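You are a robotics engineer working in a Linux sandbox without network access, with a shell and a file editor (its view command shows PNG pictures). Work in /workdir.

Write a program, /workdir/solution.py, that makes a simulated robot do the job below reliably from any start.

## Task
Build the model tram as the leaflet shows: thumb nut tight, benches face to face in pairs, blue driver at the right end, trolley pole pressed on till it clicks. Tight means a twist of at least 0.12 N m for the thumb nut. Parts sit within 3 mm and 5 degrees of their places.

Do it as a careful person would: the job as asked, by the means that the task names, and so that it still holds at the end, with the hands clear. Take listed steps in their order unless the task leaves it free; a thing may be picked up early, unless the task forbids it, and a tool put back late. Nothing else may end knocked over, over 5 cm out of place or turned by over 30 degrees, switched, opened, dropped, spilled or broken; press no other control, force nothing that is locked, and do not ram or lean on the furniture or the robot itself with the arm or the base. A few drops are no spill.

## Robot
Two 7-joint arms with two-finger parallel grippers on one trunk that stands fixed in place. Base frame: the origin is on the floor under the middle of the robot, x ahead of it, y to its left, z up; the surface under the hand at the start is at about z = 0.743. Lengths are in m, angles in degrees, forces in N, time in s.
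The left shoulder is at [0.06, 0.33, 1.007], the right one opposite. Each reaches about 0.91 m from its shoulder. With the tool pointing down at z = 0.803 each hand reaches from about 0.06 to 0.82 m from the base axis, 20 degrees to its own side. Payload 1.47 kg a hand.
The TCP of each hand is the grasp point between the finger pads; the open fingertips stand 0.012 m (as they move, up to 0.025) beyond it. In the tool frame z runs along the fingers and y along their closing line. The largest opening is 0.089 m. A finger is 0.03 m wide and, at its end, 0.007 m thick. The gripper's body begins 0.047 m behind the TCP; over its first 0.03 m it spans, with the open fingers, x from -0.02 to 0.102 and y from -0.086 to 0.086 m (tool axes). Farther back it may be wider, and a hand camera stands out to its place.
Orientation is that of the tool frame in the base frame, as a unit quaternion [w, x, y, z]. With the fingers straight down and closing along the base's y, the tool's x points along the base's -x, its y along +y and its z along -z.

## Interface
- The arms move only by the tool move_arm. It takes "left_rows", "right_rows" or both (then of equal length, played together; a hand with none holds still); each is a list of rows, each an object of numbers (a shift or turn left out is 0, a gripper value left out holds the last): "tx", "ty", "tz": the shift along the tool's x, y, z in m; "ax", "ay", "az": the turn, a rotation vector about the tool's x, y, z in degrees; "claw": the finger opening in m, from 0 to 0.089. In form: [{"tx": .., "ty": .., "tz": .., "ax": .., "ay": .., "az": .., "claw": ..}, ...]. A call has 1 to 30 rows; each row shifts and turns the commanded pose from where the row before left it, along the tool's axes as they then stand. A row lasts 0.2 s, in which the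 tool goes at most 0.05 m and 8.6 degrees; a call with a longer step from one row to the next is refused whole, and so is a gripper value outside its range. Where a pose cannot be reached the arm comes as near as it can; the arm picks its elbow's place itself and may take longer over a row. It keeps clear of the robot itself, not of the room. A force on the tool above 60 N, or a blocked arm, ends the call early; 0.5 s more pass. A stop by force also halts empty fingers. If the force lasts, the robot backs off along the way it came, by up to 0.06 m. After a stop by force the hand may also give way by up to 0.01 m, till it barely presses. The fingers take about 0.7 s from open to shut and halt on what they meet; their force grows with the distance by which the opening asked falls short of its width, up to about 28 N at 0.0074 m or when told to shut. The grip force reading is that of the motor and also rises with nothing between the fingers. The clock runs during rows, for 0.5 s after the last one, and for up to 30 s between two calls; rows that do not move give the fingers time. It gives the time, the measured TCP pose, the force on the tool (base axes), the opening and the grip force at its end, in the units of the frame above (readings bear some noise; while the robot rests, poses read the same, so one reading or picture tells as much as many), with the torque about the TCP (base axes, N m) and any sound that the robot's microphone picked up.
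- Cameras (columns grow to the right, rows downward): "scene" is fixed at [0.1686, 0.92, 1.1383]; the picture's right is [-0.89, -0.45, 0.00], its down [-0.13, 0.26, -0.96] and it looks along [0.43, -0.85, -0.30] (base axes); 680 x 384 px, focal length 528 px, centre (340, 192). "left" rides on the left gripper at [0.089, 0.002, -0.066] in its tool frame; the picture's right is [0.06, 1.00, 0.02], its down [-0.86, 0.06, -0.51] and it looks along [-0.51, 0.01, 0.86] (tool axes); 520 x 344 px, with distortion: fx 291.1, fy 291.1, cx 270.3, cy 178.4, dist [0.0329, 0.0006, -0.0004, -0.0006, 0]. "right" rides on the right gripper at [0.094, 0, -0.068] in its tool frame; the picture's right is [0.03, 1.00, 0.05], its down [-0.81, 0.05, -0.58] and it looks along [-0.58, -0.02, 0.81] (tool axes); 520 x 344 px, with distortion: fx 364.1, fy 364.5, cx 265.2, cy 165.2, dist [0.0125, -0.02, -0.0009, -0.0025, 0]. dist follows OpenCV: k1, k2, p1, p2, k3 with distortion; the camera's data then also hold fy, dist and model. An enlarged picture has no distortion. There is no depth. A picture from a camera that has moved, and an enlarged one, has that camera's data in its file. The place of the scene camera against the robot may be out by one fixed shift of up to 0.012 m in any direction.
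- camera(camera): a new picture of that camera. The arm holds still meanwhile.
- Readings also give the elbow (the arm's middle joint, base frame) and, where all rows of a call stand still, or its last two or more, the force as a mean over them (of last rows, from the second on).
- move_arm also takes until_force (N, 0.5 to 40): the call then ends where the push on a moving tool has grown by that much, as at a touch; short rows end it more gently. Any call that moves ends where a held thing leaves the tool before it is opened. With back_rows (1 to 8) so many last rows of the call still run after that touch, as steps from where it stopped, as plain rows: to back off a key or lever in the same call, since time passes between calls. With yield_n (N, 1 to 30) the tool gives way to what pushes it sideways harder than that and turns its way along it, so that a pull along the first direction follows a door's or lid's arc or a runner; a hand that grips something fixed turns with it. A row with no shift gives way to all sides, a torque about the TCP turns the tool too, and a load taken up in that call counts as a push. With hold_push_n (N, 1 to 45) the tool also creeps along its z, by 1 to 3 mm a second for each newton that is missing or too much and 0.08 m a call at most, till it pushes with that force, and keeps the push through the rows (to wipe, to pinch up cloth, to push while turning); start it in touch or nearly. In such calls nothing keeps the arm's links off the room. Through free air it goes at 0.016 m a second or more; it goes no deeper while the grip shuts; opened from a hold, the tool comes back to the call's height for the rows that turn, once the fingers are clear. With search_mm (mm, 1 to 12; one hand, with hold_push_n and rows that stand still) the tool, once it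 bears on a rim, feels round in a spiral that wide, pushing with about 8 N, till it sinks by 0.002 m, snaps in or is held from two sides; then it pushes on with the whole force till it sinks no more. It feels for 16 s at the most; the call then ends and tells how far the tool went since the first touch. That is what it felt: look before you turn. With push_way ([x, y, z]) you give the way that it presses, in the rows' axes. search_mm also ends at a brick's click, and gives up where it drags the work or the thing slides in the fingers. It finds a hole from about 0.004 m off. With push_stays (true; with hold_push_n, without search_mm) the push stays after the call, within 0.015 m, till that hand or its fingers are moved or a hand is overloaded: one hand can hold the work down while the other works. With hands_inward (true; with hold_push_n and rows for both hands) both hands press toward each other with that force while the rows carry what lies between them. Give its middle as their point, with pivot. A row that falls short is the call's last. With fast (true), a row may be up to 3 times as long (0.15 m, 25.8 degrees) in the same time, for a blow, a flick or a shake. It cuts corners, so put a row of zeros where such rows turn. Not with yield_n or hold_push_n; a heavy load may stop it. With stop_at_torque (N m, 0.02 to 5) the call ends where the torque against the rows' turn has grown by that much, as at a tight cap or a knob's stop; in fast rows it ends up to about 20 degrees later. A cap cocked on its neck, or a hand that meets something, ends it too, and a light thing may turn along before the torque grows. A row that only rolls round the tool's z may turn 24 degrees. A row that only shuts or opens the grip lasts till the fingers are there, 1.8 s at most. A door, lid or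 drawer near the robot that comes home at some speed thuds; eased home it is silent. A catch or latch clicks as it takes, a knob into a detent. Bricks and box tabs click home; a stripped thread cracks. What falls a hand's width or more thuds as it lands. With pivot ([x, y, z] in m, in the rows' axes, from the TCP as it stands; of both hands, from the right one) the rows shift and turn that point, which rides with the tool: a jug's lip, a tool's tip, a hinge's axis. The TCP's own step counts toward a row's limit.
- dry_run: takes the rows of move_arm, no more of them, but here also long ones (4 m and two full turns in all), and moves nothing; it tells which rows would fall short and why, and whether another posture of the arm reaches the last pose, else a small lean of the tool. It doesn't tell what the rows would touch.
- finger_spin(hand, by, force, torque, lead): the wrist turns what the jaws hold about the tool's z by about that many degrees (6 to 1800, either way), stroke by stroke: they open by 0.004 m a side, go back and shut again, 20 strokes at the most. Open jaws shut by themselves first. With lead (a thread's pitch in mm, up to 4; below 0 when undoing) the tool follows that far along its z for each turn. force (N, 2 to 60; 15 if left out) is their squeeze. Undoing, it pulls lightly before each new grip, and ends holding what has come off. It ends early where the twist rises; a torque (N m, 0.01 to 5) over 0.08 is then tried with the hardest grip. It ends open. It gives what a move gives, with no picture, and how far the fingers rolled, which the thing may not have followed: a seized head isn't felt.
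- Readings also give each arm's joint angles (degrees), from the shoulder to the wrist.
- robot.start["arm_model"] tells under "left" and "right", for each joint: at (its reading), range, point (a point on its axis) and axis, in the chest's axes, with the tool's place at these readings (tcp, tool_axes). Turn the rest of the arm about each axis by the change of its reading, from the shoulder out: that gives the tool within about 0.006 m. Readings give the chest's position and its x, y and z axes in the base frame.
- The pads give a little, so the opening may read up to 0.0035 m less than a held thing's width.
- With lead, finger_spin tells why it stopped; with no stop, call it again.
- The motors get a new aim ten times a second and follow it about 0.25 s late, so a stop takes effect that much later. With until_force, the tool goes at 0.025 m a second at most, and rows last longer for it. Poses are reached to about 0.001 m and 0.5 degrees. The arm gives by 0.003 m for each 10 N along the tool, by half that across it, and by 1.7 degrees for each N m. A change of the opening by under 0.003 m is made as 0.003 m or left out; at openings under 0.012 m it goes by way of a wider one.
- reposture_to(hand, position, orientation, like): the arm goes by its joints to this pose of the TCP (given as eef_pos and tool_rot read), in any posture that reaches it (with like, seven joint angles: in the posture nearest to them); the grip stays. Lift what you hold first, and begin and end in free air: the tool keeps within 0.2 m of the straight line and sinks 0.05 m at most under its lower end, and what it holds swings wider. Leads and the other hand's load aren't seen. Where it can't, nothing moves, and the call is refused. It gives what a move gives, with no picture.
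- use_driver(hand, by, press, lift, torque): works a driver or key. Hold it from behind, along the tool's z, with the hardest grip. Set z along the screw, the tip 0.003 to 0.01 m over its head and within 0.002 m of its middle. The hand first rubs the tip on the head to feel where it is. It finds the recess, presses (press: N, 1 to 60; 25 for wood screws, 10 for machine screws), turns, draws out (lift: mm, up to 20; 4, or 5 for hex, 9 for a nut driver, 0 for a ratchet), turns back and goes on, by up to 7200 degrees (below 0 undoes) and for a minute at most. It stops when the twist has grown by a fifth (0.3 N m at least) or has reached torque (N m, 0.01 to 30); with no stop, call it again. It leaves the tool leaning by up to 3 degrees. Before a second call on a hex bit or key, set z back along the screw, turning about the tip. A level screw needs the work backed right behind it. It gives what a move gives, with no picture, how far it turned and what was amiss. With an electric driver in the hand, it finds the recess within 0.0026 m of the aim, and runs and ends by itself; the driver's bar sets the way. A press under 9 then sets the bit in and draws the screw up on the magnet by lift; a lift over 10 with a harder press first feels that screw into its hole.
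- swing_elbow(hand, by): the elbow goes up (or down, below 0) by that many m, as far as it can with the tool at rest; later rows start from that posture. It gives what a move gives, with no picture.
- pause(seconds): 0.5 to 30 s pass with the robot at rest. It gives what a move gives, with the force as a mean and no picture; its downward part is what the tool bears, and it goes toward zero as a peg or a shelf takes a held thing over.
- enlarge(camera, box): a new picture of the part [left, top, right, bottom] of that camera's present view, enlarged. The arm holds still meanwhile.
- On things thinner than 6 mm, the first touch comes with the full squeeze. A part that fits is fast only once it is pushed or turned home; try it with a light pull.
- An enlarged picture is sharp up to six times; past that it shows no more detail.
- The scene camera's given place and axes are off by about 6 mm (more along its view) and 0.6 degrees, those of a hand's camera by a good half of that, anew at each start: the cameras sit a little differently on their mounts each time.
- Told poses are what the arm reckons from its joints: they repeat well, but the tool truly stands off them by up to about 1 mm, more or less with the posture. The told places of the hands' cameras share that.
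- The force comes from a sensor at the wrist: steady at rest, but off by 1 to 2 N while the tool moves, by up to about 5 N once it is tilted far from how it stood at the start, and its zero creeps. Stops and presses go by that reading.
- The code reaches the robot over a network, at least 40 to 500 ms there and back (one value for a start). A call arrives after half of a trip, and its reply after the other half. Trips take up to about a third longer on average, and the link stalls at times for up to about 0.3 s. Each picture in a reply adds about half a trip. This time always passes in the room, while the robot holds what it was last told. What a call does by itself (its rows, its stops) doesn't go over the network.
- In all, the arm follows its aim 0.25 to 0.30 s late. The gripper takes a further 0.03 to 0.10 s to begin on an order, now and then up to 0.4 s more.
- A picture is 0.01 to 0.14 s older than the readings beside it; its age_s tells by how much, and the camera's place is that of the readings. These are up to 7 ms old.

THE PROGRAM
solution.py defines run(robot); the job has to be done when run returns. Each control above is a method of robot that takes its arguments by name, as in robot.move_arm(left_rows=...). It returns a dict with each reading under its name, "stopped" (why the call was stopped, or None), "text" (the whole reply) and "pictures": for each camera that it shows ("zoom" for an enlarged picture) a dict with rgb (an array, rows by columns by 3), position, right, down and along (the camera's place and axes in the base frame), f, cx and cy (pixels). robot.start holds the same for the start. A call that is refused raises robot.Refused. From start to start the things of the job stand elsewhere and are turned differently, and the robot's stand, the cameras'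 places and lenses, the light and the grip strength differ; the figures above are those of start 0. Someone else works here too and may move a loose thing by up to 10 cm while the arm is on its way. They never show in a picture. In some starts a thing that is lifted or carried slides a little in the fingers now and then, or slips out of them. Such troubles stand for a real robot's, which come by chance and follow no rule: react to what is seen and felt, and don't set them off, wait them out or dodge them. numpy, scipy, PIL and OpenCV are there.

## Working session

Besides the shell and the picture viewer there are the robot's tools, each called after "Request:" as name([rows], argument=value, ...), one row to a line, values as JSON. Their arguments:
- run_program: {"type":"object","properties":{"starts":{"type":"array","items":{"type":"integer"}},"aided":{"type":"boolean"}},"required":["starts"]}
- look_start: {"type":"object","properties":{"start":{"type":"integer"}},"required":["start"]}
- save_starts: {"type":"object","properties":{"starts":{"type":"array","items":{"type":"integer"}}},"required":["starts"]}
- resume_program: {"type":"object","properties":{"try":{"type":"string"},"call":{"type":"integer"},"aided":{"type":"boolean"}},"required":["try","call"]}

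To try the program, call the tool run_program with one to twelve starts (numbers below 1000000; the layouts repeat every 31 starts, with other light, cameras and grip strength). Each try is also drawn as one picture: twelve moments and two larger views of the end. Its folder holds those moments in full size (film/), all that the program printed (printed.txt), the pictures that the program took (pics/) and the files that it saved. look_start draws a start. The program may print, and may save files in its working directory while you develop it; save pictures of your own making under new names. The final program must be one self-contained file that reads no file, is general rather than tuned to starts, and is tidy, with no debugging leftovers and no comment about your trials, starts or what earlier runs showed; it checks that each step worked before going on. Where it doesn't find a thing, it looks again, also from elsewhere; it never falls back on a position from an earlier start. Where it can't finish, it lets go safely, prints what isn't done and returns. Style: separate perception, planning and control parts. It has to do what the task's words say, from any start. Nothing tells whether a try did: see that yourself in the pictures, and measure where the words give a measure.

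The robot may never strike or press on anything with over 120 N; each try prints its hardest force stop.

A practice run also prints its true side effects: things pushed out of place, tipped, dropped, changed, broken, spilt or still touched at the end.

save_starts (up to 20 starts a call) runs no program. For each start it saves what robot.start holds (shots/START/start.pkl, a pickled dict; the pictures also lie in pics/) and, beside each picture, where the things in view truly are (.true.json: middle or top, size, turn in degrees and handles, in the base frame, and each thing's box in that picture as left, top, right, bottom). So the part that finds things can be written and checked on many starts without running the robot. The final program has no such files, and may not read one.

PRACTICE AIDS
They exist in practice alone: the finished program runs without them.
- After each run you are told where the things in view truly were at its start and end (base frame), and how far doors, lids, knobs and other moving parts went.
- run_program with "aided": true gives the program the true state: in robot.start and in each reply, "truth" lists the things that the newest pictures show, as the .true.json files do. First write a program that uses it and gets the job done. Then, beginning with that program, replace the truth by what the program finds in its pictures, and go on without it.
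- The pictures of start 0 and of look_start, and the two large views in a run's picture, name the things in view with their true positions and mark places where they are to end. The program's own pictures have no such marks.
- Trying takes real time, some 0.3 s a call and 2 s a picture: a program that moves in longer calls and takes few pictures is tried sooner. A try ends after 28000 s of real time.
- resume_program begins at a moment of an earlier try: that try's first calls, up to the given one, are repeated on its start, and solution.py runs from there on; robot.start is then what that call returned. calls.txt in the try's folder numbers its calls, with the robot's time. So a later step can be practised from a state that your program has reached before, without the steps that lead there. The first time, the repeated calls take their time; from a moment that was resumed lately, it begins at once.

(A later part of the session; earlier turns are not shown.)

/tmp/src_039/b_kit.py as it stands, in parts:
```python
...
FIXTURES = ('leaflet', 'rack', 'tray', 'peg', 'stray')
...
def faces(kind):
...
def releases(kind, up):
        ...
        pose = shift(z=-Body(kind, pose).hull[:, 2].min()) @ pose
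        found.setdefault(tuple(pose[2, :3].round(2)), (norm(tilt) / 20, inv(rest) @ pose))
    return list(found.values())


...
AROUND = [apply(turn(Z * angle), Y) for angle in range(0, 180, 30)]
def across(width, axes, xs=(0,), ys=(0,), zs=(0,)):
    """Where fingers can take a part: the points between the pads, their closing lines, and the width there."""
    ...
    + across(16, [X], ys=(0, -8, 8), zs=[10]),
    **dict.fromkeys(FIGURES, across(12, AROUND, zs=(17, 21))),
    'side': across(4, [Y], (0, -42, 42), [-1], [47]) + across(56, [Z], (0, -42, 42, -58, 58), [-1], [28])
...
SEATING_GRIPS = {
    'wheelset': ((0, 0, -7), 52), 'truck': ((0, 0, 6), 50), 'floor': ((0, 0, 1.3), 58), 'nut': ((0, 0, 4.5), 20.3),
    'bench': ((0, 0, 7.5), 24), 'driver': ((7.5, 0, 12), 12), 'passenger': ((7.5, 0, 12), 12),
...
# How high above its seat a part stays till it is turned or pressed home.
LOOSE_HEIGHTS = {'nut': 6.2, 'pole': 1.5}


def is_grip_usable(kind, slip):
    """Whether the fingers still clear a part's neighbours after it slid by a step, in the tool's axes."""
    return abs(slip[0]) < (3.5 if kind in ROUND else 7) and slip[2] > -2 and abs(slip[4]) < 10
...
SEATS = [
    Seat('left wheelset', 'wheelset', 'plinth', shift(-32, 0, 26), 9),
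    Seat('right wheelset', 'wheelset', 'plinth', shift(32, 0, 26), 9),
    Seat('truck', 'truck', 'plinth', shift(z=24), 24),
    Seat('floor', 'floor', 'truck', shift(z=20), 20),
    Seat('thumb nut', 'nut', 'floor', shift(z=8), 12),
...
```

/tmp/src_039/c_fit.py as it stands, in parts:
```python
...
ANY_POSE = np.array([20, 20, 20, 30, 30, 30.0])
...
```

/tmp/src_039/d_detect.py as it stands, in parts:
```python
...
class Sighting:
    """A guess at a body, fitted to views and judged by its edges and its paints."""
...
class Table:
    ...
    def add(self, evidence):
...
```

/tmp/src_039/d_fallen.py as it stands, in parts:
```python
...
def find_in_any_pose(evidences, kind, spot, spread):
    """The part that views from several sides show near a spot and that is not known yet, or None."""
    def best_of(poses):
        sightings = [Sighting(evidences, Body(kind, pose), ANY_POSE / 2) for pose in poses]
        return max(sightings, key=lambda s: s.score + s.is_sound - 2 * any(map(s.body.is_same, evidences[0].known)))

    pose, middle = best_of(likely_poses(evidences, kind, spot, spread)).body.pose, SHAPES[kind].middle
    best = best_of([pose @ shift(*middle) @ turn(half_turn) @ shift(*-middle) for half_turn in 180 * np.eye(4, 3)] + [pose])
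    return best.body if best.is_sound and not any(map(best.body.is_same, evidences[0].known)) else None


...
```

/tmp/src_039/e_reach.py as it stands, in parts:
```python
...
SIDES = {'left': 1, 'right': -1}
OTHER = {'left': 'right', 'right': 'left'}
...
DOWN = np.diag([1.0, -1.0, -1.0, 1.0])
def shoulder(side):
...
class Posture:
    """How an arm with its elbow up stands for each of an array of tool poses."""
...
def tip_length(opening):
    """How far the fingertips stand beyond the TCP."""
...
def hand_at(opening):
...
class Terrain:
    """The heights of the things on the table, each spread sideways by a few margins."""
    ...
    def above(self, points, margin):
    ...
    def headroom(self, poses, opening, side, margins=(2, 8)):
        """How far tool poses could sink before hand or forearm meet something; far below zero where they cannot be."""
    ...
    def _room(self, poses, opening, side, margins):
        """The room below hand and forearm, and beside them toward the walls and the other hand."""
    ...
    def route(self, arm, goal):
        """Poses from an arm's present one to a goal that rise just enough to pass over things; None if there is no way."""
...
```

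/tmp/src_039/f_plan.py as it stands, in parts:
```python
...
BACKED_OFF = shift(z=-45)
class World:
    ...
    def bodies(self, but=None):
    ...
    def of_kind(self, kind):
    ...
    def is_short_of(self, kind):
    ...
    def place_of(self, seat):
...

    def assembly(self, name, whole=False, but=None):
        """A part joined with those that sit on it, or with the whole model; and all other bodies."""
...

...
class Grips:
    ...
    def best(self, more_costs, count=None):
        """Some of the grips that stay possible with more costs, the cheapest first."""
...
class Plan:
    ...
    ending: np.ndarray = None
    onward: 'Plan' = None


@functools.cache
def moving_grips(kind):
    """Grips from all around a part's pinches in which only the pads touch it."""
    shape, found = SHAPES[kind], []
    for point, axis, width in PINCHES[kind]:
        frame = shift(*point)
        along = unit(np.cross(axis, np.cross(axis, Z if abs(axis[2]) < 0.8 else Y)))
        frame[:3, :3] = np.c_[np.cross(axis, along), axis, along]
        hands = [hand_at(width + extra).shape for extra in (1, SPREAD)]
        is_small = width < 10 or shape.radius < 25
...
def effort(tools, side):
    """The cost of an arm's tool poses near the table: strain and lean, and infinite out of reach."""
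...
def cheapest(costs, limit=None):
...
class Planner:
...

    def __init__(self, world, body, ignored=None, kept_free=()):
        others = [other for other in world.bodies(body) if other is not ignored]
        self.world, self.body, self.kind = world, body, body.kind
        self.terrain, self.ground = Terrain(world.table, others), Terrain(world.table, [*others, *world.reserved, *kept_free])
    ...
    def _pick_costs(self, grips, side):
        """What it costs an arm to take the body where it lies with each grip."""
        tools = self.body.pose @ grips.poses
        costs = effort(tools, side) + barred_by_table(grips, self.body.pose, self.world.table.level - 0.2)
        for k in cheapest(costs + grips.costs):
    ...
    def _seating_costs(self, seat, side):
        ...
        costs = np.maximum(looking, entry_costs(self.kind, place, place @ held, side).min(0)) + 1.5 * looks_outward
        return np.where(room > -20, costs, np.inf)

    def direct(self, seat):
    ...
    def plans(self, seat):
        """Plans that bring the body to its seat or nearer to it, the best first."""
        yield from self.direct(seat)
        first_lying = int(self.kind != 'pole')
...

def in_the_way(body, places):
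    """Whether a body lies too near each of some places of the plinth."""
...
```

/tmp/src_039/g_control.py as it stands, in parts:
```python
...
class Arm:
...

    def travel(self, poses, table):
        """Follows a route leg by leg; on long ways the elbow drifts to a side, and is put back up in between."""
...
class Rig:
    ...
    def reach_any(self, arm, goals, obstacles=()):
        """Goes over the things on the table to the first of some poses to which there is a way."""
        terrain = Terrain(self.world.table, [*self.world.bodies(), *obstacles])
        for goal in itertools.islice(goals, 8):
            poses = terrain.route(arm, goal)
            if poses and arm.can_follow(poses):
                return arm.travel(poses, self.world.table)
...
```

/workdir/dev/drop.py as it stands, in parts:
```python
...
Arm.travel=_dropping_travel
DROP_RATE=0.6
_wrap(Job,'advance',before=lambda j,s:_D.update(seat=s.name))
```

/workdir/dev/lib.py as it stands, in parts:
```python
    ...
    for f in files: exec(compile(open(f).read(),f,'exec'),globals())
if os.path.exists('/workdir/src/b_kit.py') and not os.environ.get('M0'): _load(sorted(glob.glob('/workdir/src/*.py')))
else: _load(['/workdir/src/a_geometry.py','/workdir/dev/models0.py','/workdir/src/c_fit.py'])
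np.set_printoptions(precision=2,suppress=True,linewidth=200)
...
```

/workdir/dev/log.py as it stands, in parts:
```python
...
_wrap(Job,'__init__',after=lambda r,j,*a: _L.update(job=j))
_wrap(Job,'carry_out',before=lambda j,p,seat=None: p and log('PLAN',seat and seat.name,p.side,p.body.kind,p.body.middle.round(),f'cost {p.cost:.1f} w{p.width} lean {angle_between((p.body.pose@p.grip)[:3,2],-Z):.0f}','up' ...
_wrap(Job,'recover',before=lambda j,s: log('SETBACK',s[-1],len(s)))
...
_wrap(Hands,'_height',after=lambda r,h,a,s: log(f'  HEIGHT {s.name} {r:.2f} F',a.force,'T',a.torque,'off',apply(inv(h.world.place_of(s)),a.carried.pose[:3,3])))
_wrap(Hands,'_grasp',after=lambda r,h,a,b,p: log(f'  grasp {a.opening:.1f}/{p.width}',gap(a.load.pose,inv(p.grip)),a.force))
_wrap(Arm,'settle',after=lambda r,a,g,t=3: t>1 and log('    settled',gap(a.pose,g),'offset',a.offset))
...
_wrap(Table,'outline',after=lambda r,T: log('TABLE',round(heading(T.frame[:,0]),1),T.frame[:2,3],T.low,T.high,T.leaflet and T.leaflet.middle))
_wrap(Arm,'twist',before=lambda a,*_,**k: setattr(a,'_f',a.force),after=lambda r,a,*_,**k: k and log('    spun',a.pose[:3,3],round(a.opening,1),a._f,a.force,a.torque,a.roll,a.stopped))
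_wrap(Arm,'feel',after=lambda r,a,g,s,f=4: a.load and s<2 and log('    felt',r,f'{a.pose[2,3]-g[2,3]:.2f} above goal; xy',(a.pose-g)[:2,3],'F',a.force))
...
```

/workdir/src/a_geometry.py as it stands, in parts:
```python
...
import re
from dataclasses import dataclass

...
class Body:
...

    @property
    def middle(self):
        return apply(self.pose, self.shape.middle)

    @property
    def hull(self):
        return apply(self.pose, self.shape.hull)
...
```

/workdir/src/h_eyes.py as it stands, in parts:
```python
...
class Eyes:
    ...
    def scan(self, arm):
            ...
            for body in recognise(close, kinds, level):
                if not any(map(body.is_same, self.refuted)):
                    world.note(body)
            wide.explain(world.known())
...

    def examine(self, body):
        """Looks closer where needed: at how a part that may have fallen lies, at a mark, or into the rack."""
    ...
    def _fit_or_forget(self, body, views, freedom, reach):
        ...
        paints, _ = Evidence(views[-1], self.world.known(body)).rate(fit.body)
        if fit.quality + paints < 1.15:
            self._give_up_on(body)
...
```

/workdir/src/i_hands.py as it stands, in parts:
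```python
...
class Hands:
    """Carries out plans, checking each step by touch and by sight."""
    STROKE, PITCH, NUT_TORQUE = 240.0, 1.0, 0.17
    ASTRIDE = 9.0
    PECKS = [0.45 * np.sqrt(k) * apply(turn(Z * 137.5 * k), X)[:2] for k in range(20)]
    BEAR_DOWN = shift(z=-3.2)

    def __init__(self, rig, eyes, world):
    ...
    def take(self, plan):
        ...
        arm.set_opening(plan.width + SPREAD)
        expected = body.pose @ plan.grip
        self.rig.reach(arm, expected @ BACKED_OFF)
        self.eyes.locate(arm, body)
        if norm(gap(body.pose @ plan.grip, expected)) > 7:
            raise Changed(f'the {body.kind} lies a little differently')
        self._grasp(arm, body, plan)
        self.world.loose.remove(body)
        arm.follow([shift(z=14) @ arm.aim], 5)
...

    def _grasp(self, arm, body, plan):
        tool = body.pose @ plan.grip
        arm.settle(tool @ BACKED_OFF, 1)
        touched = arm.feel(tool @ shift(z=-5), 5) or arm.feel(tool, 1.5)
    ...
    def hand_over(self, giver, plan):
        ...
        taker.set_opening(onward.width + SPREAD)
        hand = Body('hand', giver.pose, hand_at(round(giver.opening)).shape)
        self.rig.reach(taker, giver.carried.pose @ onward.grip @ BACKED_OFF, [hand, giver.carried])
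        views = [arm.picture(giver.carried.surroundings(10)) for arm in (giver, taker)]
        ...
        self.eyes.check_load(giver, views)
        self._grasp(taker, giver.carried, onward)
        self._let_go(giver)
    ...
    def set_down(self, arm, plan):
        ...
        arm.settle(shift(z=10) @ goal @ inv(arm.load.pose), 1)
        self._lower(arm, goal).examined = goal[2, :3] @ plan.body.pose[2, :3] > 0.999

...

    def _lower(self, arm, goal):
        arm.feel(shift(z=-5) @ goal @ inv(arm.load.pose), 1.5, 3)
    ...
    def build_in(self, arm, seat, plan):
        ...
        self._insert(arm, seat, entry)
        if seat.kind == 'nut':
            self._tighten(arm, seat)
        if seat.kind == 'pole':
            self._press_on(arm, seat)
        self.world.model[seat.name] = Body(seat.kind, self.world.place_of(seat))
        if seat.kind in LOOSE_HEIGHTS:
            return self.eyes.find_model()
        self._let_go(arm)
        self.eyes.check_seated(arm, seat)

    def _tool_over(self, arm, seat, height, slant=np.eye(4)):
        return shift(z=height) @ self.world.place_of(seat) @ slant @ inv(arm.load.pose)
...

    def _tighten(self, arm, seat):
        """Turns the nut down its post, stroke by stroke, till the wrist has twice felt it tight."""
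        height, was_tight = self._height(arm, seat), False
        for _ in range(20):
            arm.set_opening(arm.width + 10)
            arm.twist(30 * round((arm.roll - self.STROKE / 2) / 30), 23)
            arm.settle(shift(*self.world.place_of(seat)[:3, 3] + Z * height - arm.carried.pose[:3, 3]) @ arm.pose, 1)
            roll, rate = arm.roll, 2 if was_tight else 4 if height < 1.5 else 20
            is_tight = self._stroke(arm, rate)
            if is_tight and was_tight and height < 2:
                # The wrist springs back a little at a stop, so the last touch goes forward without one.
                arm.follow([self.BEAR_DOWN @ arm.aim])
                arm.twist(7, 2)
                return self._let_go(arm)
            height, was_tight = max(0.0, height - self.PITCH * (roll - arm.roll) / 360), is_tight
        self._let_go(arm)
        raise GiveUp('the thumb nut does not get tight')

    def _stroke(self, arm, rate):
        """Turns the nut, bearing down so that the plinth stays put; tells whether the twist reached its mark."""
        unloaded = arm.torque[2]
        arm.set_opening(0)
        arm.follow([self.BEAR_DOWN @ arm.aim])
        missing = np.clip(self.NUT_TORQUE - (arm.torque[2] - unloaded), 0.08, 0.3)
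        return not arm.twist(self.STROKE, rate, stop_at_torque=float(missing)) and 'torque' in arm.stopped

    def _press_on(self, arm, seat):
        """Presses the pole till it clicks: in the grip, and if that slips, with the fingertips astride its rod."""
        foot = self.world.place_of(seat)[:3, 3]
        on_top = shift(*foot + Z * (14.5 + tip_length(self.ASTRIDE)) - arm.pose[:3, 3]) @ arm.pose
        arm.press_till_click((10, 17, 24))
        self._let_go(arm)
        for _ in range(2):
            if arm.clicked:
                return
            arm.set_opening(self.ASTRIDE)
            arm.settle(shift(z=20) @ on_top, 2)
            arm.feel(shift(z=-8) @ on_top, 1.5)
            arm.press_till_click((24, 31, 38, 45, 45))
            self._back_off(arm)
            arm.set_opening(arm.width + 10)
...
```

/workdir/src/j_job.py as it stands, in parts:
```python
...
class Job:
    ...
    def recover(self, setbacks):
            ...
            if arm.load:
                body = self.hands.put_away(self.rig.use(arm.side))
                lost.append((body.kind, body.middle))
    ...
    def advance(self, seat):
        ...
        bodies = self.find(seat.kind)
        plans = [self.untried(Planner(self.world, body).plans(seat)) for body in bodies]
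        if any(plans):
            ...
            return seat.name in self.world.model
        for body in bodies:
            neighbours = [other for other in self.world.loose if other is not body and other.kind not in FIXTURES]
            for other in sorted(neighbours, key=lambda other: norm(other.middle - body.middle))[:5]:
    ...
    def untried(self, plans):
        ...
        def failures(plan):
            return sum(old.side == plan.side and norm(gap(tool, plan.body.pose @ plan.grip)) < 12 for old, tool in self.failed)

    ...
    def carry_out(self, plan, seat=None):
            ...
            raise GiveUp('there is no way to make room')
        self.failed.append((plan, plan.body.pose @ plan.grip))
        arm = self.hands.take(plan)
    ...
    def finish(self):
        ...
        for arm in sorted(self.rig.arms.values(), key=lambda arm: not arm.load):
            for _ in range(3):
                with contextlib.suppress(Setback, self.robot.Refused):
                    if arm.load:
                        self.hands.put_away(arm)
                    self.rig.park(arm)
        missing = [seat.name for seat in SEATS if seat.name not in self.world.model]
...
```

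```bash
cd /workdir/dev && cat > /tmp/e.py <<'EOF'
from ed import *
# --- kit
sub('b_kit.py',"(norm(tilt) / 20, inv(rest) @ pose))","(norm(tilt) / 4, inv(rest) @ pose))")
sub('b_kit.py',"across(12, AROUND, zs=(17, 21))),","across(12, AROUND, zs=(17, 21)) + across(39, [Z], zs=[19.5])),")
sub('b_kit.py',"'nut': ((0, 0, 4.5), 20.3)","'nut': ((0, 0, 5), 20.3)")
sub('b_kit.py','''LOOSE_HEIGHTS = {'nut': 6.2, 'pole': 1.5}
''','''LOOSE_HEIGHTS = {'nut': 6.2, 'pole': 1.5}

# Free spots on the plinth where a fingertip can hold it down.
PLINTH_CORNERS = list(itertools.product((-117, 117), (-44, 44), [12]))
''')
# --- fallen
sub('d_fallen.py','''    def best_of(poses):
        sightings = [Sighting(evidences, Body(kind, pose), ANY_POSE / 2) for pose in poses]
        return max(sightings, key=lambda s: s.score + s.is_sound - 2 * any(map(s.body.is_same, evidences[0].known)))
''','''    def is_real(sighting):
        skin = apply(sighting.body.pose, sighting.body.shape.skin)
        return sighting.is_sound and not any(
            sighting.body.is_same(other) or (other.shape.distance(apply(inv(other.pose), skin)) < -1.2).mean() > 0.03
            for other in evidences[0].known if other.kind not in FIXTURES)

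    def best_of(poses):
        sightings = [Sighting(evidences, Body(kind, pose), ANY_POSE / 2) for pose in poses]
        return max(sightings, key=lambda sighting: sighting.score + is_real(sighting))
''')
sub('d_fallen.py',"    return best.body if best.is_sound and not any(map(best.body.is_same, evidences[0].known)) else None","    return best.body if is_real(best) else None")
# --- plan
sub('f_plan.py','''    def assembly(self, name''','''    def fill(self, seat):
        self.model[seat.name] = Body(seat.kind, self.place_of(seat))

    def assembly(self, name''')
sub('f_plan.py','''    onward: 'Plan' = None
''','''    onward: 'Plan' = None
    skew: float = 0.0

    @property
    def tool(self):
        return skewed(self.body, self.skew) @ self.grip


def skewed(body, skew):
    """A body's pose after fingers that close askew have turned it on the spot."""
    return nudge(body.pose, np.r_[0, 0, 0, Z * skew], body.middle)
''')
sub('f_plan.py','''ignored=None, kept_free=()):
        others = [other for other in world.bodies(body) if other is not ignored]
        self.world, self.body, self.kind = world, body, body.kind''','''ignored=None, kept_free=(), skew=0.0):
        others = [other for other in world.bodies(body) if other is not ignored]
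        self.world, self.body, self.kind, self.skew = world, body, body.kind, skew''')
sub('f_plan.py',"        tools = self.body.pose @ grips.poses\n","        tools = skewed(self.body, self.skew) @ grips.poses\n")
between('f_plan.py',"        yield from self.direct(seat)","def in_the_way",'''        ways = [functools.partial(self.stagings, rank=rank) for rank in range(len(faces(self.kind)))]
        ways.insert(self.kind != 'pole', self.handovers)
        return (replace(plan, skew=self.skew) for way in [self.direct, *ways] for plan in way(seat))


def holding_down(world, side):
    """Poses in which a shut hand bears on a corner of the plinth, clear of the other one that turns over its middle."""
    plinth, hand, terrain = world.model['plinth'], hand_at(0), world.terrain()
    leaning = np.array([turn(Z * way) @ turn(Y * lean) @ turn(Z * roll) @ DOWN for way, lean, roll in
                        itertools.product(range(0, 360, 20), (20, 32, 44), range(15, 360, 30))])
    tips = [points[points[:, 2].argmin()] for points in apply_each(leaning, hand.fingers)]
    tools = np.array([shift(*corner - tip) @ pose for corner in apply(plinth.pose, PLINTH_CORNERS)
                      for tip, pose in zip(tips, leaning)])
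    points = apply_each(tools, np.vstack([hand.body, hand.wrist])) - plinth.pose[:3, 3]
    room = (norm(points[..., :2]) - np.where(points[..., 2] > 115, 135, 85)).min(1)
    posture, past_other_arm = Posture(tools, side), SIDES[side] * unit(np.cross(Z, plinth.middle - shoulder(OTHER[side])))
    apart = (posture.wrist - plinth.middle) @ past_other_arm - 150
    costs = np.where((room > 0) & (apart > 0), posture.strain + 20 / room.clip(1, 40) + 100 / apart.clip(1, 120), np.inf)
    return (tools[k] for k in cheapest(costs) if terrain.headroom(shift(z=3) @ tools[k], 0, side, (8, 8)) > 2)


''')
sub('a_geometry.py',"from dataclasses import dataclass","from dataclasses import dataclass, replace")
# --- control
sub('g_control.py','''    def travel(self''','''    def keep_pressing(self, force):
        """Pushes straight down, and goes on with that till the hand is moved again."""
        self.play([{}] * 12, hold_push_n=force, push_way=(-self.pose[2, :3]).tolist(), push_stays=True)
        self.aim, self.offset = self.pose, np.zeros(6)

    def travel(self''')
sub('g_control.py','''        """Goes over the things on the table to the first of some poses to which there is a way."""
        terrain = Terrain(self.world.table, [*self.world.bodies(), *obstacles])
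        for goal in itertools.islice(goals, 8):
            poses = terrain.route(arm, goal)
''','''        """Goes over the things on the table to an early one of some poses, skipping more of them after each failure."""
        terrain = Terrain(self.world.table, [*self.world.bodies(), *obstacles])
        for number, goal in zip(range(129), goals):
            poses = number in (0, 1, 2, 4, 8, 16, 32, 64, 128) and terrain.route(arm, goal)
''')
# --- eyes
sub('h_eyes.py','''                if not any(map(body.is_same, self.refuted)):
''','''                if (world.is_short_of(body.kind) or not self.doubted) and not any(map(body.is_same, self.refuted)):
''')
sub('h_eyes.py',"        if fit.quality + paints < 1.15:","        if fit.quality + paints < 1.15 or fit.quality < (0.45 if body.kind in self.doubted else 0.55):")
sub('h_eyes.py','''    def examine(self, body):''','''    def doubt(self, body):
        self.doubted.add(body.kind)
        body.examined = False

    def examine(self, body):''')
# --- hands
sub('i_hands.py',"    STROKE, PITCH, NUT_TORQUE = 240.0, 1.0, 0.17\n","    STROKE, PITCH = 240.0, 1.0\n")
sub('i_hands.py',"    BEAR_DOWN = shift(z=-3.2)\n","")
sub('i_hands.py','''        expected = body.pose @ plan.grip
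''','''        expected = plan.tool
''')
sub('i_hands.py',"norm(gap(body.pose @ plan.grip, expected))","norm(gap(plan.tool, expected))")
sub('i_hands.py',"        self._grasp(arm, body, plan)\n","        self._grasp(arm, plan)\n")
sub('i_hands.py','''    def _grasp(self, arm, body, plan):
        tool = body.pose @ plan.grip
''','''    def _grasp(self, arm, plan):
        body, tool = plan.body, plan.tool
''')
sub('i_hands.py',"self._grasp(taker, giver.carried, onward)","self._grasp(taker, replace(onward, body=giver.carried))")
between('i_hands.py',"        self._lower(arm, goal).examined","    def _lower",'''        body = self._lower(arm, goal)
        body.examined = True
        if goal[2, :3] @ plan.body.pose[2, :3] < 0.999:
            self.eyes.doubt(body)

    def put_away(self, arm, on_the_spot):
        """Frees a hand after a setback, feeling its way down from well above the table."""
        if not on_the_spot:
            goals = Planner(self.world, arm.carried).set_downs(arm)
            self.rig.reach_any(arm, (shift(z=40) @ goal @ inv(arm.load.pose) for goal in goals))
        return self._lower(arm, shift(z=self.world.table.level - arm.carried.hull[:, 2].min()) @ arm.carried.pose)

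''')
between('i_hands.py',"        if seat.kind == 'nut':\n            self._tighten","    def _tool_over",'''        if seat.kind == 'nut':
            self._tighten(arm, seat)
        elif seat.kind == 'pole':
            self._press_on(arm, seat)
        else:
            self.world.fill(seat)
            self._let_go(arm)
            self.eyes.check_seated(arm, seat)

''')
between('i_hands.py',"    def _tighten",None,'''    def _tighten(self, arm, seat):
        """Screws the nut tight while the other hand keeps the plinth from turning along."""
        helper = self._hold_down(arm)
        if self._screw_down(arm, seat):
            self.world.fill(seat)
        with contextlib.suppress(Setback):
            self._let_go(arm)
            self._back_off(helper)
            self.rig.park(arm)
            self.eyes.find_model()
        if seat.name not in self.world.model:
            raise GiveUp('the thumb nut does not get tight')

    def _hold_down(self, turning):
        helper = self.rig.arms[OTHER[turning.side]]
        helper.set_opening(0)
        self.rig.reach_any(helper, (shift(z=15) @ tool for tool in holding_down(self.world, helper.side)), [turning.hand])
        if not helper.feel(shift(z=-22) @ helper.aim, 1.5):
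            raise Setback('the plinth was not felt')
        helper.keep_pressing(14)
        return helper

    def _screw_down(self, arm, seat):
        """Turns the nut down its post stroke by stroke, and tells whether it got tight."""
        height = self._height(arm, seat)
        for _ in range(20):
            with contextlib.suppress(Setback):
                arm.set_opening(arm.width + 10)
                arm.twist(30 * round((arm.roll - self.STROKE / 2) / 30), 23)
                arm.settle(shift(*self.world.place_of(seat)[:3, 3] + Z * height - arm.carried.pose[:3, 3]) @ arm.pose, 1)
                roll, unloaded = arm.roll, arm.torque[2]
                arm.set_opening(0)
                arm.twist(self.STROKE, 6 if height < 1.5 else 20, stop_at_torque=0.12)
                height = max(0.0, height - self.PITCH * (roll - arm.roll) / 360)
                if height < 2 and (arm.stopped or arm.torque[2] - unloaded > 0.08) and self._draw_tight(arm, unloaded):
                    return True
        return False

    def _draw_tight(self, arm, unloaded):
        """Turns on in small steps till the nut bears a twist well over the one asked for, as read at rest."""
        for twist in np.linspace(0.2, 0.15, 20):
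            if arm.roll < -140:
                break
            arm.twist(4, 2)
            if arm.torque[2] - unloaded > twist:
                return True
        return False

    def _press_on(self, arm, seat):
        """Presses the pole till it clicks: in the grip, and if that slips, with the fingertips astride its rod."""
        foot = self.world.place_of(seat)[:3, 3]
        on_top = shift(*foot + Z * (14.5 + tip_length(self.ASTRIDE)) - arm.pose[:3, 3]) @ arm.pose
        arm.press_till_click((10, 17, 24))
        for attempt in range(4):
            if arm.clicked:
                self.world.fill(seat)
                return self._back_off(arm) if attempt else self._let_go(arm)
            with contextlib.suppress(Setback):
                if arm.load:
                    self._let_go(arm)
                arm.settle(shift(z=20) @ on_top, 2)
                arm.set_opening(self.ASTRIDE)
                arm.feel(shift(z=-8) @ on_top, 1.5)
                arm.press_till_click((24, 31, 38, 45, 45))
        raise GiveUp('the trolley pole does not click')
''')
sub('i_hands.py','''        hand = Body('hand', giver.pose, hand_at(round(giver.opening)).shape)
''','')
sub('i_hands.py',"[hand, giver.carried])","[giver.hand, giver.carried])")
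sub('g_control.py','''    @property
    def carried''','''    @property
    def hand(self):
        return Body('hand', self.pose, hand_at(round(self.opening)).shape)

    @property
    def carried''')
# --- job
sub('j_job.py',"self.hands.put_away(self.rig.use(arm.side))","self.hands.put_away(self.rig.use(arm.side), len(setbacks) > 2)")
sub('j_job.py','''            for _ in range(3):
                with''','''            for attempt in range(4):
                with''')
sub('j_job.py',"self.hands.put_away(arm)\n","self.hands.put_away(arm, attempt > 1)\n")
between('j_job.py',"        plans = [self.untried(Planner(self.world, body).plans","        for body in bodies:\n            neigh",'''        for skew in (0, 18, -18):
            plans = [self.untried(Planner(self.world, body, skew=skew).plans(seat)) for body in bodies]
            if any(plans):
                self.carry_out(min(filter(None, plans), key=lambda plan: plan.cost), seat)
                return seat.name in self.world.model
''')
sub('j_job.py',"norm(gap(tool, plan.body.pose @ plan.grip))","norm(gap(tool, plan.tool))")
sub('j_job.py',"(plan, plan.body.pose @ plan.grip))","(plan, plan.tool))")
sub('/workdir/dev/log.py',"lambda r,h,a,b,p: log(f'  grasp","lambda r,h,a,p: log(f'  grasp")
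sub('/workdir/dev/log.py',"after=lambda r,a,*_,**k: k and log('    spun'","after=lambda r,a,an,*_,**k: (k or an==4) and log('    spun'")
sub('/workdir/dev/log.py',"a.torque,a.roll,a.stopped))","a.torque,a.roll,a.stopped and a.stopped[:17],_L['last'][OTHER[a.side]+'_ft_force']))")
sub('/workdir/dev/log.py',"f'cost {p.cost:.1f} w{p.width}","f'skew {p.skew} cost {p.cost:.1f} w{p.width}")
EOF
python3 - < /tmp/e.py && cd .. && python3 dev/build.py dev/log.py && cd dev && cat > t24.py <<'EOF'
from t10 import *
for s in range(31):
    W=fake_world(s); pl=W.of_kind('plinth')[0]; places,costs=work_places(W,pl); pl.pose=places[costs.argmin()]
    W.loose=[b for b in W.loose if b is not pl and (costs.argmin()==0 or not in_the_way(b,pl.pose[None])[0]) and b.kind not in('floor','truck','wheelset')]; W.model['plinth']=pl
    for seat in SEATS[:4]: W.fill(seat)
    out=[]
    for side in SIDES:
        t=time.time(); T=list(itertools.islice(holding_down(W,side),129)); out.append((len(T),T and (round(float(Posture(T[0],side).strain),1),round(angle_between(T[0][:3,2],-Z)))))
    print(s,pl.middle[:2].round(),round(heading(pl.pose[:,0])),*out,end=' | ' if s%2==0 else '\n')
EOF
python3 t24.py
```

```text
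2840 lines
0 [640.  20.] 74 (4, (0.6, 44)) (4, (1.5, 44)) | 1 [ 580. -120.] -98 (6, (0.0, 44)) (1, (0.0, 44))
2 [600.  20.] 96 (1, (0.0, 44)) (1, (1.3, 44)) | 3 [600. -20.] -99 (5, (0.0, 44)) (3, (0.9, 44))
4 [609.  -2.] 78 (7, (0.0, 44)) (5, (1.1, 44)) | 5 [622. 175.] 16 (2, (3.0, 44)) (4, (0.0, 44))
6 [580. -20.] 84 (2, (0.0, 44)) (2, (1.0, 44)) | 7 [623. -21.] -79 (7, (0.0, 44)) (7, (0.0, 44))
8 [520. -80.] 83 (5, (0.0, 44)) (5, (0.3, 44)) | 9 [600. 100.] -97 (2, (0.0, 44)) (3, (0.0, 44))
10 [520. 140.] 122 (7, (0.0, 44)) (0, []) | 11 [ 661. -146.] 98 (4, (0.0, 44)) (7, (1.2, 44))
12 [620.  80.] 91 (6, (0.0, 44)) (4, (0.0, 44)) | 13 [598. -14.] -25 (4, (3.0, 44)) (0, [])
14 [531.  93.] 88 (3, (0.0, 44)) (4, (0.0, 44)) | 15 [560. -40.] -99 (1, (0.0, 44)) (3, (0.6, 44))
16 [600.  40.] 110 (4, (3.0, 44)) (0, []) | 17 [560.  20.] -89 (6, (0.0, 44)) (6, (0.0, 44))
18 [600. -80.] -110 (2, (0.0, 44)) (4, (3.0, 44)) | 19 [540.  80.] -74 (3, (0.0, 44)) (0, [])
20 [600.  40.] -77 (3, (0.0, 44)) (2, (0.0, 44)) | 21 [ 600. -100.] 68 (4, (0.0, 44)) (3, (0.0, 44))
22 [611.  -7.] -87 (4, (0.0, 44)) (4, (0.0, 44)) | 23 [580.  -0.] 80 (5, (0.0, 44)) (3, (0.0, 44))
24 [620.  40.] -91 (1, (0.0, 44)) (0, []) | 25 [560.  20.] 80 (5, (0.0, 44)) (2, (0.0, 44))
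26 [619. -70.] 101 (7, (0.0, 44)) (7, (1.2, 44)) | 27 [540.  60.] 94 (6, (0.0, 44)) (4, (1.1, 44))
28 [440. -80.] 95 (6, (0.0, 44)) (4, (0.2, 44)) | 29 [580.  40.] -73 (3, (0.0, 44)) (1, (1.1, 44))
30 [580.  20.] 96 (4, (0.0, 44)) (0, []) | 
```

```bash
cd /workdir/dev && cat > /tmp/q1.py <<'EOF'
from t10 import *
for s in (30,13):
    W=fake_world(s); pl=W.of_kind('plinth')[0]; places,costs=work_places(W,pl); pl.pose=places[costs.argmin()]
    W.loose=[b for b in W.loose if b is not pl and (costs.argmin()==0 or not in_the_way(b,pl.pose[None])[0]) and b.kind not in('floor','truck','wheelset')]; W.model['plinth']=pl
    for seat in SEATS[:4]: W.fill(seat)
    world=W
    for side in SIDES:
        plinth, hand, terrain = world.model['plinth'], hand_at(0), world.terrain()
        leaning = np.array([turn(Z * way) @ turn(Y * lean) @ turn(Z * roll) @ DOWN for way, lean, roll in itertools.product(range(0, 360, 20), (20, 32, 44), range(15, 360, 30))])
        tips = [points[points[:, 2].argmin()] for points in apply_each(leaning, hand.fingers)]
        tools = np.array([shift(*corner - tip) @ pose for corner in apply(plinth.pose, PLINTH_CORNERS) for tip, pose in zip(tips, leaning)])
        points = apply_each(tools, np.vstack([hand.body, hand.wrist])) - plinth.pose[:3, 3]
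        room = (norm(points[..., :2]) - np.where(points[..., 2] > 115, 135, 85)).min(1)
        posture, past_other_arm = Posture(tools, side), SIDES[side] * unit(np.cross(Z, plinth.middle - shoulder(OTHER[side])))
        apart = (posture.wrist - plinth.middle) @ past_other_arm - 150
        ok=(room>0)&(apart>0); print((room>0).sum(),(apart>0).sum(),ok.sum(),(ok&np.isfinite(posture.strain)).sum()); ok&=np.isfinite(posture.strain)
        T=shift(z=3)@tools[ok]; print(terrain.above(apply_each(T,hand.fingers),8).round()[:60],terrain.above(apply_each(T,hand.body),8).round()[:60],terrain._room(T,0,side,(8,8))[1].min())
EOF
python3 - < /tmp/q1.py
```

```text
76 682 38 36
[-31. -32. -33. -33. -32. -32. -32. -36. -27. -36. -27. -36. -33. -28. -36.   3.   3. -33. -26.   3.   3. -27. -32.   3.   3. -35. -27. -35. -28. -35. -28. -33. -27. -32. -32. -33.] [ 22.  27. -44. -37.  -7.  -6.  -2. -51.  -6. -11.   9. -11.  -2.  -3. -47. -11. -11.  -8. -47.  28.  15.   9.  23.  28.  27.   9.   9.  28.  28.  28.  28.  23.   9.  28.  28.  23.] 217.65732814235474
76 664 35 32
[  3.   3. -27. -32.   3.   3. -35. -27. -35. -28. -35. -28. -33. -35. -31. -32. -33. -32. -32. -32. -36. -27. -36. -27. -36. -33. -28. -36.   3.   3. -33. -26.] [-28. -28. -20. -19. -23. -27. -24.  -8. -23.   6. -23.  -5. -16. -13. -15. -15. -33. -23. -23.   4. -47. -23. -28. -22. -28.   5. -47.   4. -28. -28. -25. -43.] 256.31141494652496
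74 662 35 31
[  3.   3. -34. -28. -28. -35. -33. -33. -31. -33. -31. -33. -33. -31. -31. -30. -30. -30. -29. -30. -32. -31. -34. -27. -35. -27. -31.   3.   3. -31. -26.] [ 28.  28.  23.  28.  28.   9.   9.  28.  25.  28.  28.  23.   9.  28.  28.   9.  -6.  -6.   7.   0.  28.  -9.   9.   9.  28.   9. -26.  28.  24.  23.   9.] 268.1086358938575
74 416 19 17
[-28. -28. -33. -33. -31. -33. -31. -33. -33. -33. -31. -31. -32. -30. -30. -30. -28.] [ 28.  28.   9.  28.  25.  28.  28.  23.   9.   9.  28.  28.  23. -12. -23. -19. -13.] 222.81390632399848
```

```bash
cd /workdir/dev && cat > /tmp/e.py <<'EOF'
from ed import *
sub('b_kit.py',"PLINTH_CORNERS = list(itertools.product((-117, 117), (-44, 44), [12]))","PLINTH_CORNERS = list(itertools.product((-123, 123), (-48, 48), [12]))")
sub('f_plan.py',"(20, 32, 44), range(15, 360, 30))])","(25, 35, 45, 55), range(0, 360, 30))])")
sub('f_plan.py',"[points[points[:, 2].argmin()] for points","[points[points[:, 2] < points[:, 2].min() + 0.1].mean(0) for points")
sub('f_plan.py',"np.where(points[..., 2] > 115, 135, 85)","np.interp(points[..., 2], (60, 130), (60, 130))")
sub('f_plan.py',"terrain.headroom(shift(z=3) @ tools[k], 0, side, (8, 8)) > 2)","terrain.headroom(tools[k], 0, side, (8, 8)) > -1)")
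EOF
python3 - < /tmp/e.py && cd .. && python3 dev/build.py dev/log.py && cd dev && python3 t24.py
```

```text
2840 lines
0 [640.  20.] 74 (28, (0.0, 55)) (33, (0.0, 55)) | 1 [ 580. -120.] -98 (39, (0.0, 55)) (24, (0.0, 55))
2 [600.  20.] 96 (21, (0.0, 55)) (18, (1.7, 55)) | 3 [600. -20.] -99 (36, (0.0, 55)) (19, (0.0, 55))
4 [609.  -2.] 78 (29, (0.0, 55)) (42, (0.0, 55)) | 5 [622. 175.] 16 (46, (0.0, 55)) (24, (0.0, 45))
6 [580. -20.] 84 (25, (0.0, 45)) (17, (0.0, 55)) | 7 [623. -21.] -79 (59, (0.0, 55)) (25, (0.0, 45))
8 [520. -80.] 83 (36, (0.0, 55)) (27, (0.0, 55)) | 9 [600. 100.] -97 (11, (0.0, 55)) (26, (0.0, 55))
10 [520. 140.] 122 (81, (0.0, 55)) (20, (0.0, 55)) | 11 [ 661. -146.] 98 (33, (0.0, 45)) (43, (0.0, 55))
12 [620.  80.] 91 (58, (0.0, 55)) (13, (0.0, 55)) | 13 [598. -14.] -25 (44, (0.0, 55)) (29, (3.0, 55))
14 [531.  93.] 88 (19, (0.0, 55)) (47, (0.0, 55)) | 15 [560. -40.] -99 (11, (0.0, 45)) (32, (0.0, 55))
16 [600.  40.] 110 (64, (0.0, 55)) (8, (2.7, 55)) | 17 [560.  20.] -89 (53, (0.0, 55)) (31, (0.0, 55))
18 [600. -80.] -110 (14, (0.0, 55)) (41, (0.0, 55)) | 19 [540.  80.] -74 (61, (0.0, 55)) (13, (0.0, 45))
20 [600.  40.] -77 (63, (0.0, 55)) (16, (0.0, 55)) | 21 [ 600. -100.] 68 (35, (0.0, 55)) (50, (0.0, 55))
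22 [611.  -7.] -87 (39, (0.0, 55)) (36, (0.0, 55)) | 23 [580.  -0.] 80 (44, (0.0, 55)) (15, (0.0, 55))
24 [620.  40.] -91 (22, (0.1, 45)) (5, (2.3, 55)) | 25 [560.  20.] 80 (24, (0.0, 45)) (39, (0.0, 55))
26 [619. -70.] 101 (49, (0.0, 55)) (24, (0.0, 55)) | 27 [540.  60.] 94 (59, (0.0, 55)) (29, (0.0, 55))
28 [440. -80.] 95 (52, (0.0, 55)) (40, (0.0, 55)) | 29 [580.  40.] -73 (46, (0.0, 55)) (24, (0.0, 55))
30 [580.  20.] 96 (39, (0.0, 55)) (5, (3.0, 55)) | 
```

```bash
cd /workdir/dev && cat > /tmp/e.py <<'EOF'
from ed import *
sub('i_hands.py','''        self.rig.reach_any(helper, (shift(z=15) @ tool for tool in holding_down(self.world, helper.side)), [turning.hand])
        if not helper.feel(shift(z=-22) @ helper.aim, 1.5):
''','''        tools = holding_down(self.world, helper.side)
        self.rig.reach_any(helper, (shift(z=10) @ tool @ BACKED_OFF for tool in tools), [turning.hand])
        helper.settle(helper.aim @ inv(BACKED_OFF), 1)
        if not helper.feel(shift(z=-16) @ helper.pose, 1.5):
''')
sub('i_hands.py','''            self._back_off(helper)
''','''            helper.follow([shift(z=10) @ helper.aim], 5)
            self._back_off(helper)
''')
sub('f_plan.py',"    costs = np.where((room > 0) & (apart > 0), posture.strain + 20 / room.clip(1, 40) + 100 / apart.clip(1, 120), np.inf)","    costs = np.where((room > 0) & (apart > 0), effort(tools, side) + 20 / room.clip(1, 40) + 100 / apart.clip(1, 120), np.inf)")
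sub('f_plan.py','''        return np.where(room > -20, costs, np.inf)
''','''        lacks_help = self.kind == 'nut' and next(holding_down(self.world, OTHER[side]), None) is None
        return np.where((room < -20) | lacks_help, np.inf, costs)
''')
EOF
python3 - < /tmp/e.py && cd .. && python3 dev/build.py dev/log.py 039_start36:316
```

```text
2847 lines
```

Request:
resume_program(try="039_start36", call=316, aided=true)

```text
start 36: the program ran to its end; ended at 1650 s after 587 calls; force stops 0; side effects: none; picture: runs/042_start36/film.png
truly, at the start (base frame, m): cobbled plinth middle [0.622, 0.175, 0.766], turned 16.0 degrees; wheelset middle [0.563, -0.242, 0.745], turned -34.0 degrees; wheelset middle [0.368, 0.369, 0.745], turned 51.0 degrees; tram truck middle [0.614, 0.349, 0.747], turned 143.0 degrees; tram floor middle [0.435, 0.317, 0.738], turned -102.0 degrees; tram bench middle [0.505, 0.048, 0.748], turned 38.0 degrees; tram bench middle [0.469, -0.072, 0.748], turned -99.0 degrees; tram bench middle [0.406, -0.106, 0.748], turned 158.0 degrees; tram bench middle [0.8, -0.073, 0.748], turned -26.0 degrees; driver figure middle [0.486, -0.124, 0.753], turned 92.0 degrees; passenger figure middle [0.681, -0.251, 0.753], turned 93.0 degrees; tram side middle [0.556, 0.509, 0.766], turned -97.0 degrees; tram side middle [0.6, 0.504, 0.766], turned 83.0 degrees; tram cab middle [0.616, -0.031, 0.762], turned 88.0 degrees; tram cab middle [0.459, -0.264, 0.762], turned 111.0 degrees; tram roof middle [0.583, 0.663, 0.749], turned 6.0 degrees
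truly, at the end (base frame, m): cobbled plinth middle [0.624, 0.169, 0.766], turned 17.0 degrees; tram roof middle [0.622, 0.169, 0.846], turned 17.0 degrees; trolley pole middle [0.597, 0.162, 0.878], turned 16.0 degrees; wheel rest middle [0.412, 0.551, 0.738], turned -106.0 degrees; wall holder middle [0.578, 0.507, 0.738], turned -97.0 degrees
Setback: the nut lies a little differently
The tram is built.
```

```bash
cd /workdir && awk -F'[][ ]' '$2>=316 && $2<=470' runs/042_start36/log.txt | grep -v "settled\|fit check" | sed 's/  */ /g' | cut -c1-170 | head -48; python3 dev/sl.py 042
```

```text
[318 0s] PLAN thumb nut left nut [560. -80. 741.] skew 0 cost 0.0 w20.3 lean 0 up [0. 0. 1.] seat
[325 555s] reposture left [ 25. 14. 0. 128. -0. 46. 67.] from [-34. 14. 60. 128. -17. 46. 79.] to [ 16. 0. 9. 124. 0. 56. 68.] miss [-0.13 -0.58 0.19] []
[327 558s] fit _fit_or_forget nut q=0.89 n=485 [ 0.26 0.43 0.17 -0. 0. 7.08]
[327 558s] SETBACK the nut lies a little differently 1
[327 558s] PLAN thumb nut left nut [560. -79. 741.] skew 0 cost 0.0 w20.3 lean 0 up [-0. -0. 1.] seat
[331 562s] fit _fit_or_forget nut q=0.89 n=500 [-0.13 -0.24 0.17 -0. 0. 1.58]
[335 570s] grasp 20.0/20.3 [-0.38 0. 0.65 0. -0.13 0. ] [0. 0.2 0.1]
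[340 577s] fit line_up floor q=0.84 n=818 [ 0.01 -0.1 0.23 -0. 0. -0.11]
[344 581s] fit line_up floor q=0.85 n=747 [-0.32 0.18 -0.17 0. -0. -0.01]
[347 588s] felt True 10.82 above goal; xy [ 0.02 -0.45] F [0.5 0. 0. ]
[347 588s] HEIGHT thumb nut 5.82 F [0.5 0. 0. ] T [ 0.01 0. -0.01] off [-0.06 -0.42 5.82]
[355 606s] < pushed 14 ([-4.2, -3.2, 14.6], 0.7726)
[355 606s] HEIGHT thumb nut 5.82 F [0.5 0. 0. ] T [ 0.01 0. -0.01] off [-0.06 -0.42 5.82]
[360 616s] spun [627.5 176.7 821.6] 19.2 [1.7 1.7 0.1] [4. 2.4 0.1] [ 0.07 -0.22 0. ] -100.3 None [-3.5, -2.3, 14.3]
[365 628s] spun [628.9 176.9 822.5] 19.6 [0.9 0.1 0.3] [5. 3.9 0.1] [ 0.01 -0.17 -0.01] -128.1 None [-4.2, -1.9, 13.2]
[370 639s] spun [627.5 176.4 820.7] 19.6 [1.9 1.4 1.3] [3.4 3. 0.1] [ 0.02 -0.14 -0.01] -127.9 None [-4.6, -3.1, 14.8]
[375 651s] spun [627.7 177.8 820.5] 20.8 [1.6 0.2 0.3] [4.8 3.2 0. ] [-0.04 -0.21 -0.03] -128.1 None [-4.9, -3.2, 14.9]
[380 662s] spun [627.8 177.6 820.8] 19.6 [1.1 0.8 0.4] [3.8 3.8 0.1] [-0.05 -0.17 -0.02] -128.0 None [-4.4, -2.9, 14.5]
[385 674s] spun [627.8 176.5 819.4] 19.6 [2. 0.6 0. ] [4.3 2.8 0.2] [-0.09 -0.17 0. ] -127.9 None [-4.4, -3.4, 13.8]
[390 686s] spun [628.3 177.9 818.7] 20.8 [2.3 0.5 0.6] [5.4 3.3 0.2] [ 0. -0.26 0. ] -127.9 None [-4.7, -2.8, 13.6]
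[395 697s] spun [628.2 177.1 818.7] 19.6 [0.7 0.7 0.4] [4. 2. 0.1] [ 0.01 -0.22 0. ] -128.0 None [-4.4, -2.9, 14.8]
[401 715s] spun [628. 176.6 817.3] 19.2 [2.3 1.1 0.8] [1.3 1.7 0.3] [ 0. -0.05 -0.13] -126.9 stopped in row 11 [-4.2, -2.6, 14.5]
[402 716s] spun [628.3 176.6 817.3] 19.6 [1.3 1.7 0.3] [1.2 0.8 0.3] [-0.04 -0.05 0.15] -129.9 None [-3.8, -1.9, 14.1]
[403 717s] spun [628.4 176.5 817.3] 19.6 [1.2 0.8 0.3] [0.5 0.5 0.2] [-0.12 -0.05 0.19] -133.2 None [-3.5, -1.5, 13.8]
[406 722s] PLAN bench 1 left bench [506. 49. 748.] skew 0 cost 0.8 w24 lean 0 up [0. 0. 1.] seat
[413 737s] reposture left [ 16. 36. 0. 96. -1. 59. -154.] from [ -21. 36. 45. 96. -30. 59. -136.] to [ 5. 24. 12. 92. -6. 64. -151.] miss [-0.09 0.22 -0.09] []
[415 740s] fit _fit_or_forget bench q=0.87 n=558 [ 0.32 -0.83 0.26 -0. 0. -0.02]
[419 748s] grasp 24.0/24 [-0. 0. 0.3 0. -0.36 0. ] [-0.2 0.2 0.6]
[424 754s] fit line_up floor q=0.86 n=722 [ 0.43 -1.21 -0.08 0. -0. -0.56]
[428 759s] fit line_up floor q=0.92 n=650 [ 0.41 0.2 0.09 -0. 0. -0.01]
[430 764s] felt True 4.63 above goal; xy [-0.25 -0.04] F [-0.8 0. 0.7]
[431 769s] slipped in: F [-0.9 -0.2 0.5] at [-0.61 0.46 0.18]
[432 771s] felt True 5.28 above goal; xy [0.06 0.21] F [-0.2 0.1 0.5]
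[432 771s] HEIGHT bench 1 0.28 F [-0.2 0.1 0.5] T [-0.01 -0.05 -0.02] off [0.03 0.29 0.28]
[435 774s] fit _is_seated floor q=0.94 n=259 [-0.13 0.37 0.35 0. 0. 0.31]
[435 774s] fit <genexpr> bench q=0.93 n=366 [-0.32 0.38 0.51 -0. -0. -0.33]
[435 774s] fit <genexpr> bench q=0.94 n=366 [-0.42 0.35 0.7 -0.03 -0.18 -0.32]
[435 774s] PLAN bench 2 left bench [ 406. -107. 748.] skew 0 cost 0.0 w24 lean 0 up [-0. 0. 1.] seat
[440 785s] fit _fit_or_forget bench q=0.89 n=560 [ 0.71 0.84 0.26 -0. -0. -0.1 ]
[444 793s] grasp 24.0/24 [ 0.06 0. 0.35 0. -0.07 0. ] [0. 0.3 0.4]
[449 801s] fit line_up floor q=0.82 n=819 [-0.05 -0.14 0.2 0. -0. -0.08]
[453 806s] fit line_up floor q=0.83 n=687 [ 0.14 0.23 -0.06 0. -0. 0.01]
[455 812s] felt True 1.88 above goal; xy [-0.43 -0.63] F [0.1 0.4 0.8]
[456 817s] slipped in: F [-1.3 -0.2 4.8] at [ 1.06 -0.26 -0.33]
[457 818s] felt True 4.67 above goal; xy [-0.49 0.09] F [0.2 0.1 1. ]
[457 818s] HEIGHT bench 2 -0.33 F [0.2 0.1 1. ] T [-0.03 -0.03 -0.02] off [ 0.62 -0.34 -0.33]
[460 822s] fit _is_seated floor q=0.79 n=405 [-0.25 0.48 -0.06 0. -0. 0.1 ]
[460 822s] fit <genexpr> bench q=0.86 n=361 [-0.3 0.47 0.34 0. -0. -0.03]
042_start36  |318 L:nut
  [327] SETBACK the nut lies a little differently 1
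 |327 L:nut 6 p14 6 |406 L:bench |435 L:bench |460 L:bench |486 R:bench-mv30 |509 L:bench 2 |542 L:drive |566 R:passe |612 L:side |637 L:side |663 L:cab |687 R:cab |717 L:roof |743 L:box |767 L:box-mv0 |783 L:box
  [826] PIN pole [626. -104. 742.] 12 (([625., -105., 742.]), ([0.16, 0.99, -0. ])) 0.81
 |826 R:pole-mv8 |843 R:pole-hand p10 p17 p24 p1 p24 p31
  [898] < move_arm heard: snap
 p38 p1
  [903] END real 1400 cpu 50 elbow -0.3649
```

View /workdir/runs/042_start36/film.png

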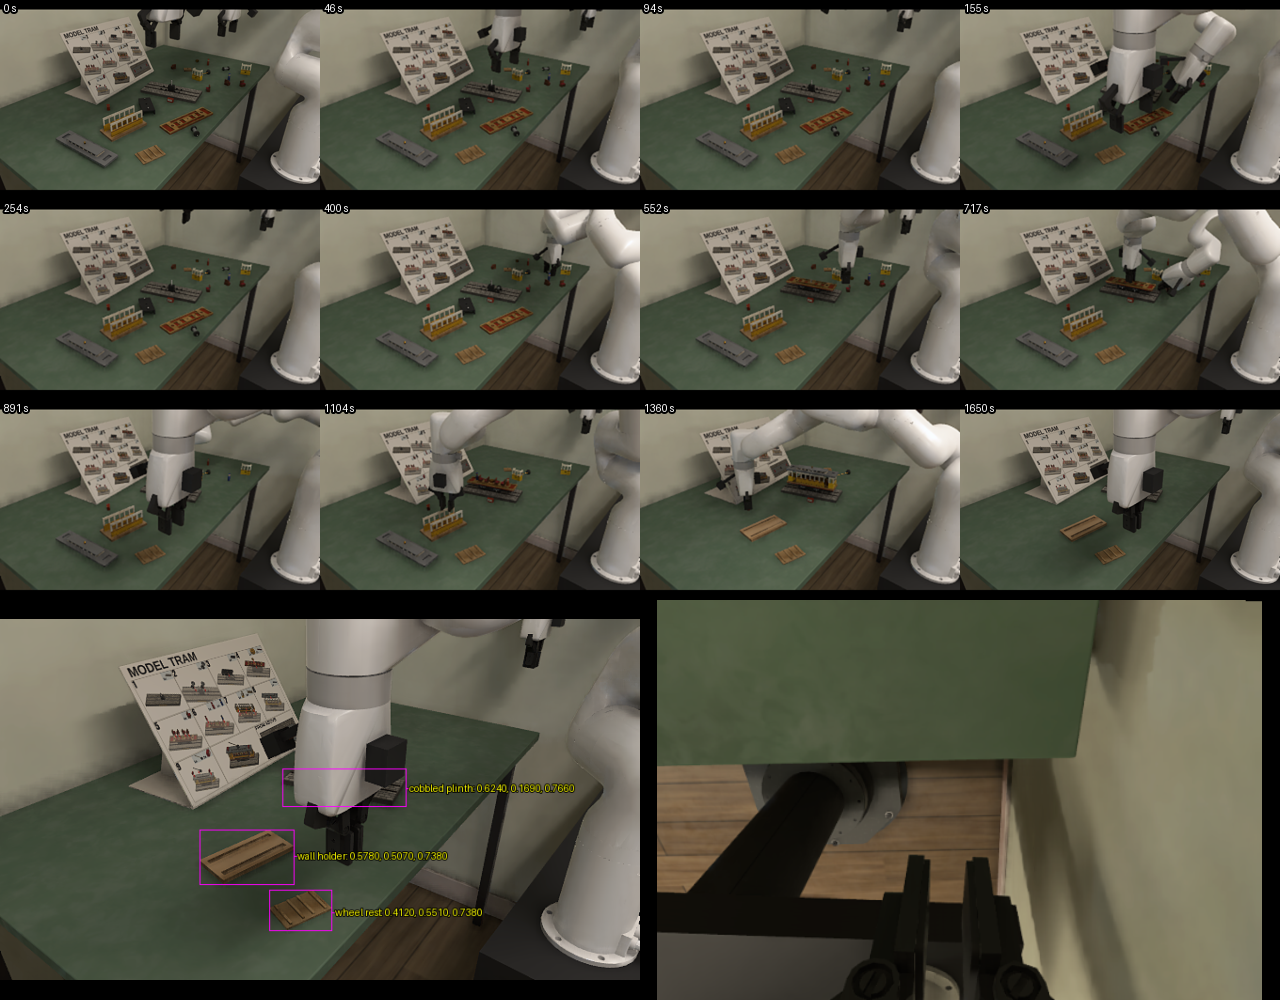

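```bash
cd /workdir && sed -i 's/^DROP_RATE=0.6/DROP_RATE=0.4/' dev/drop.py && python3 dev/build.py dev/log.py dev/drop.py
```

```text
2863 lines
```

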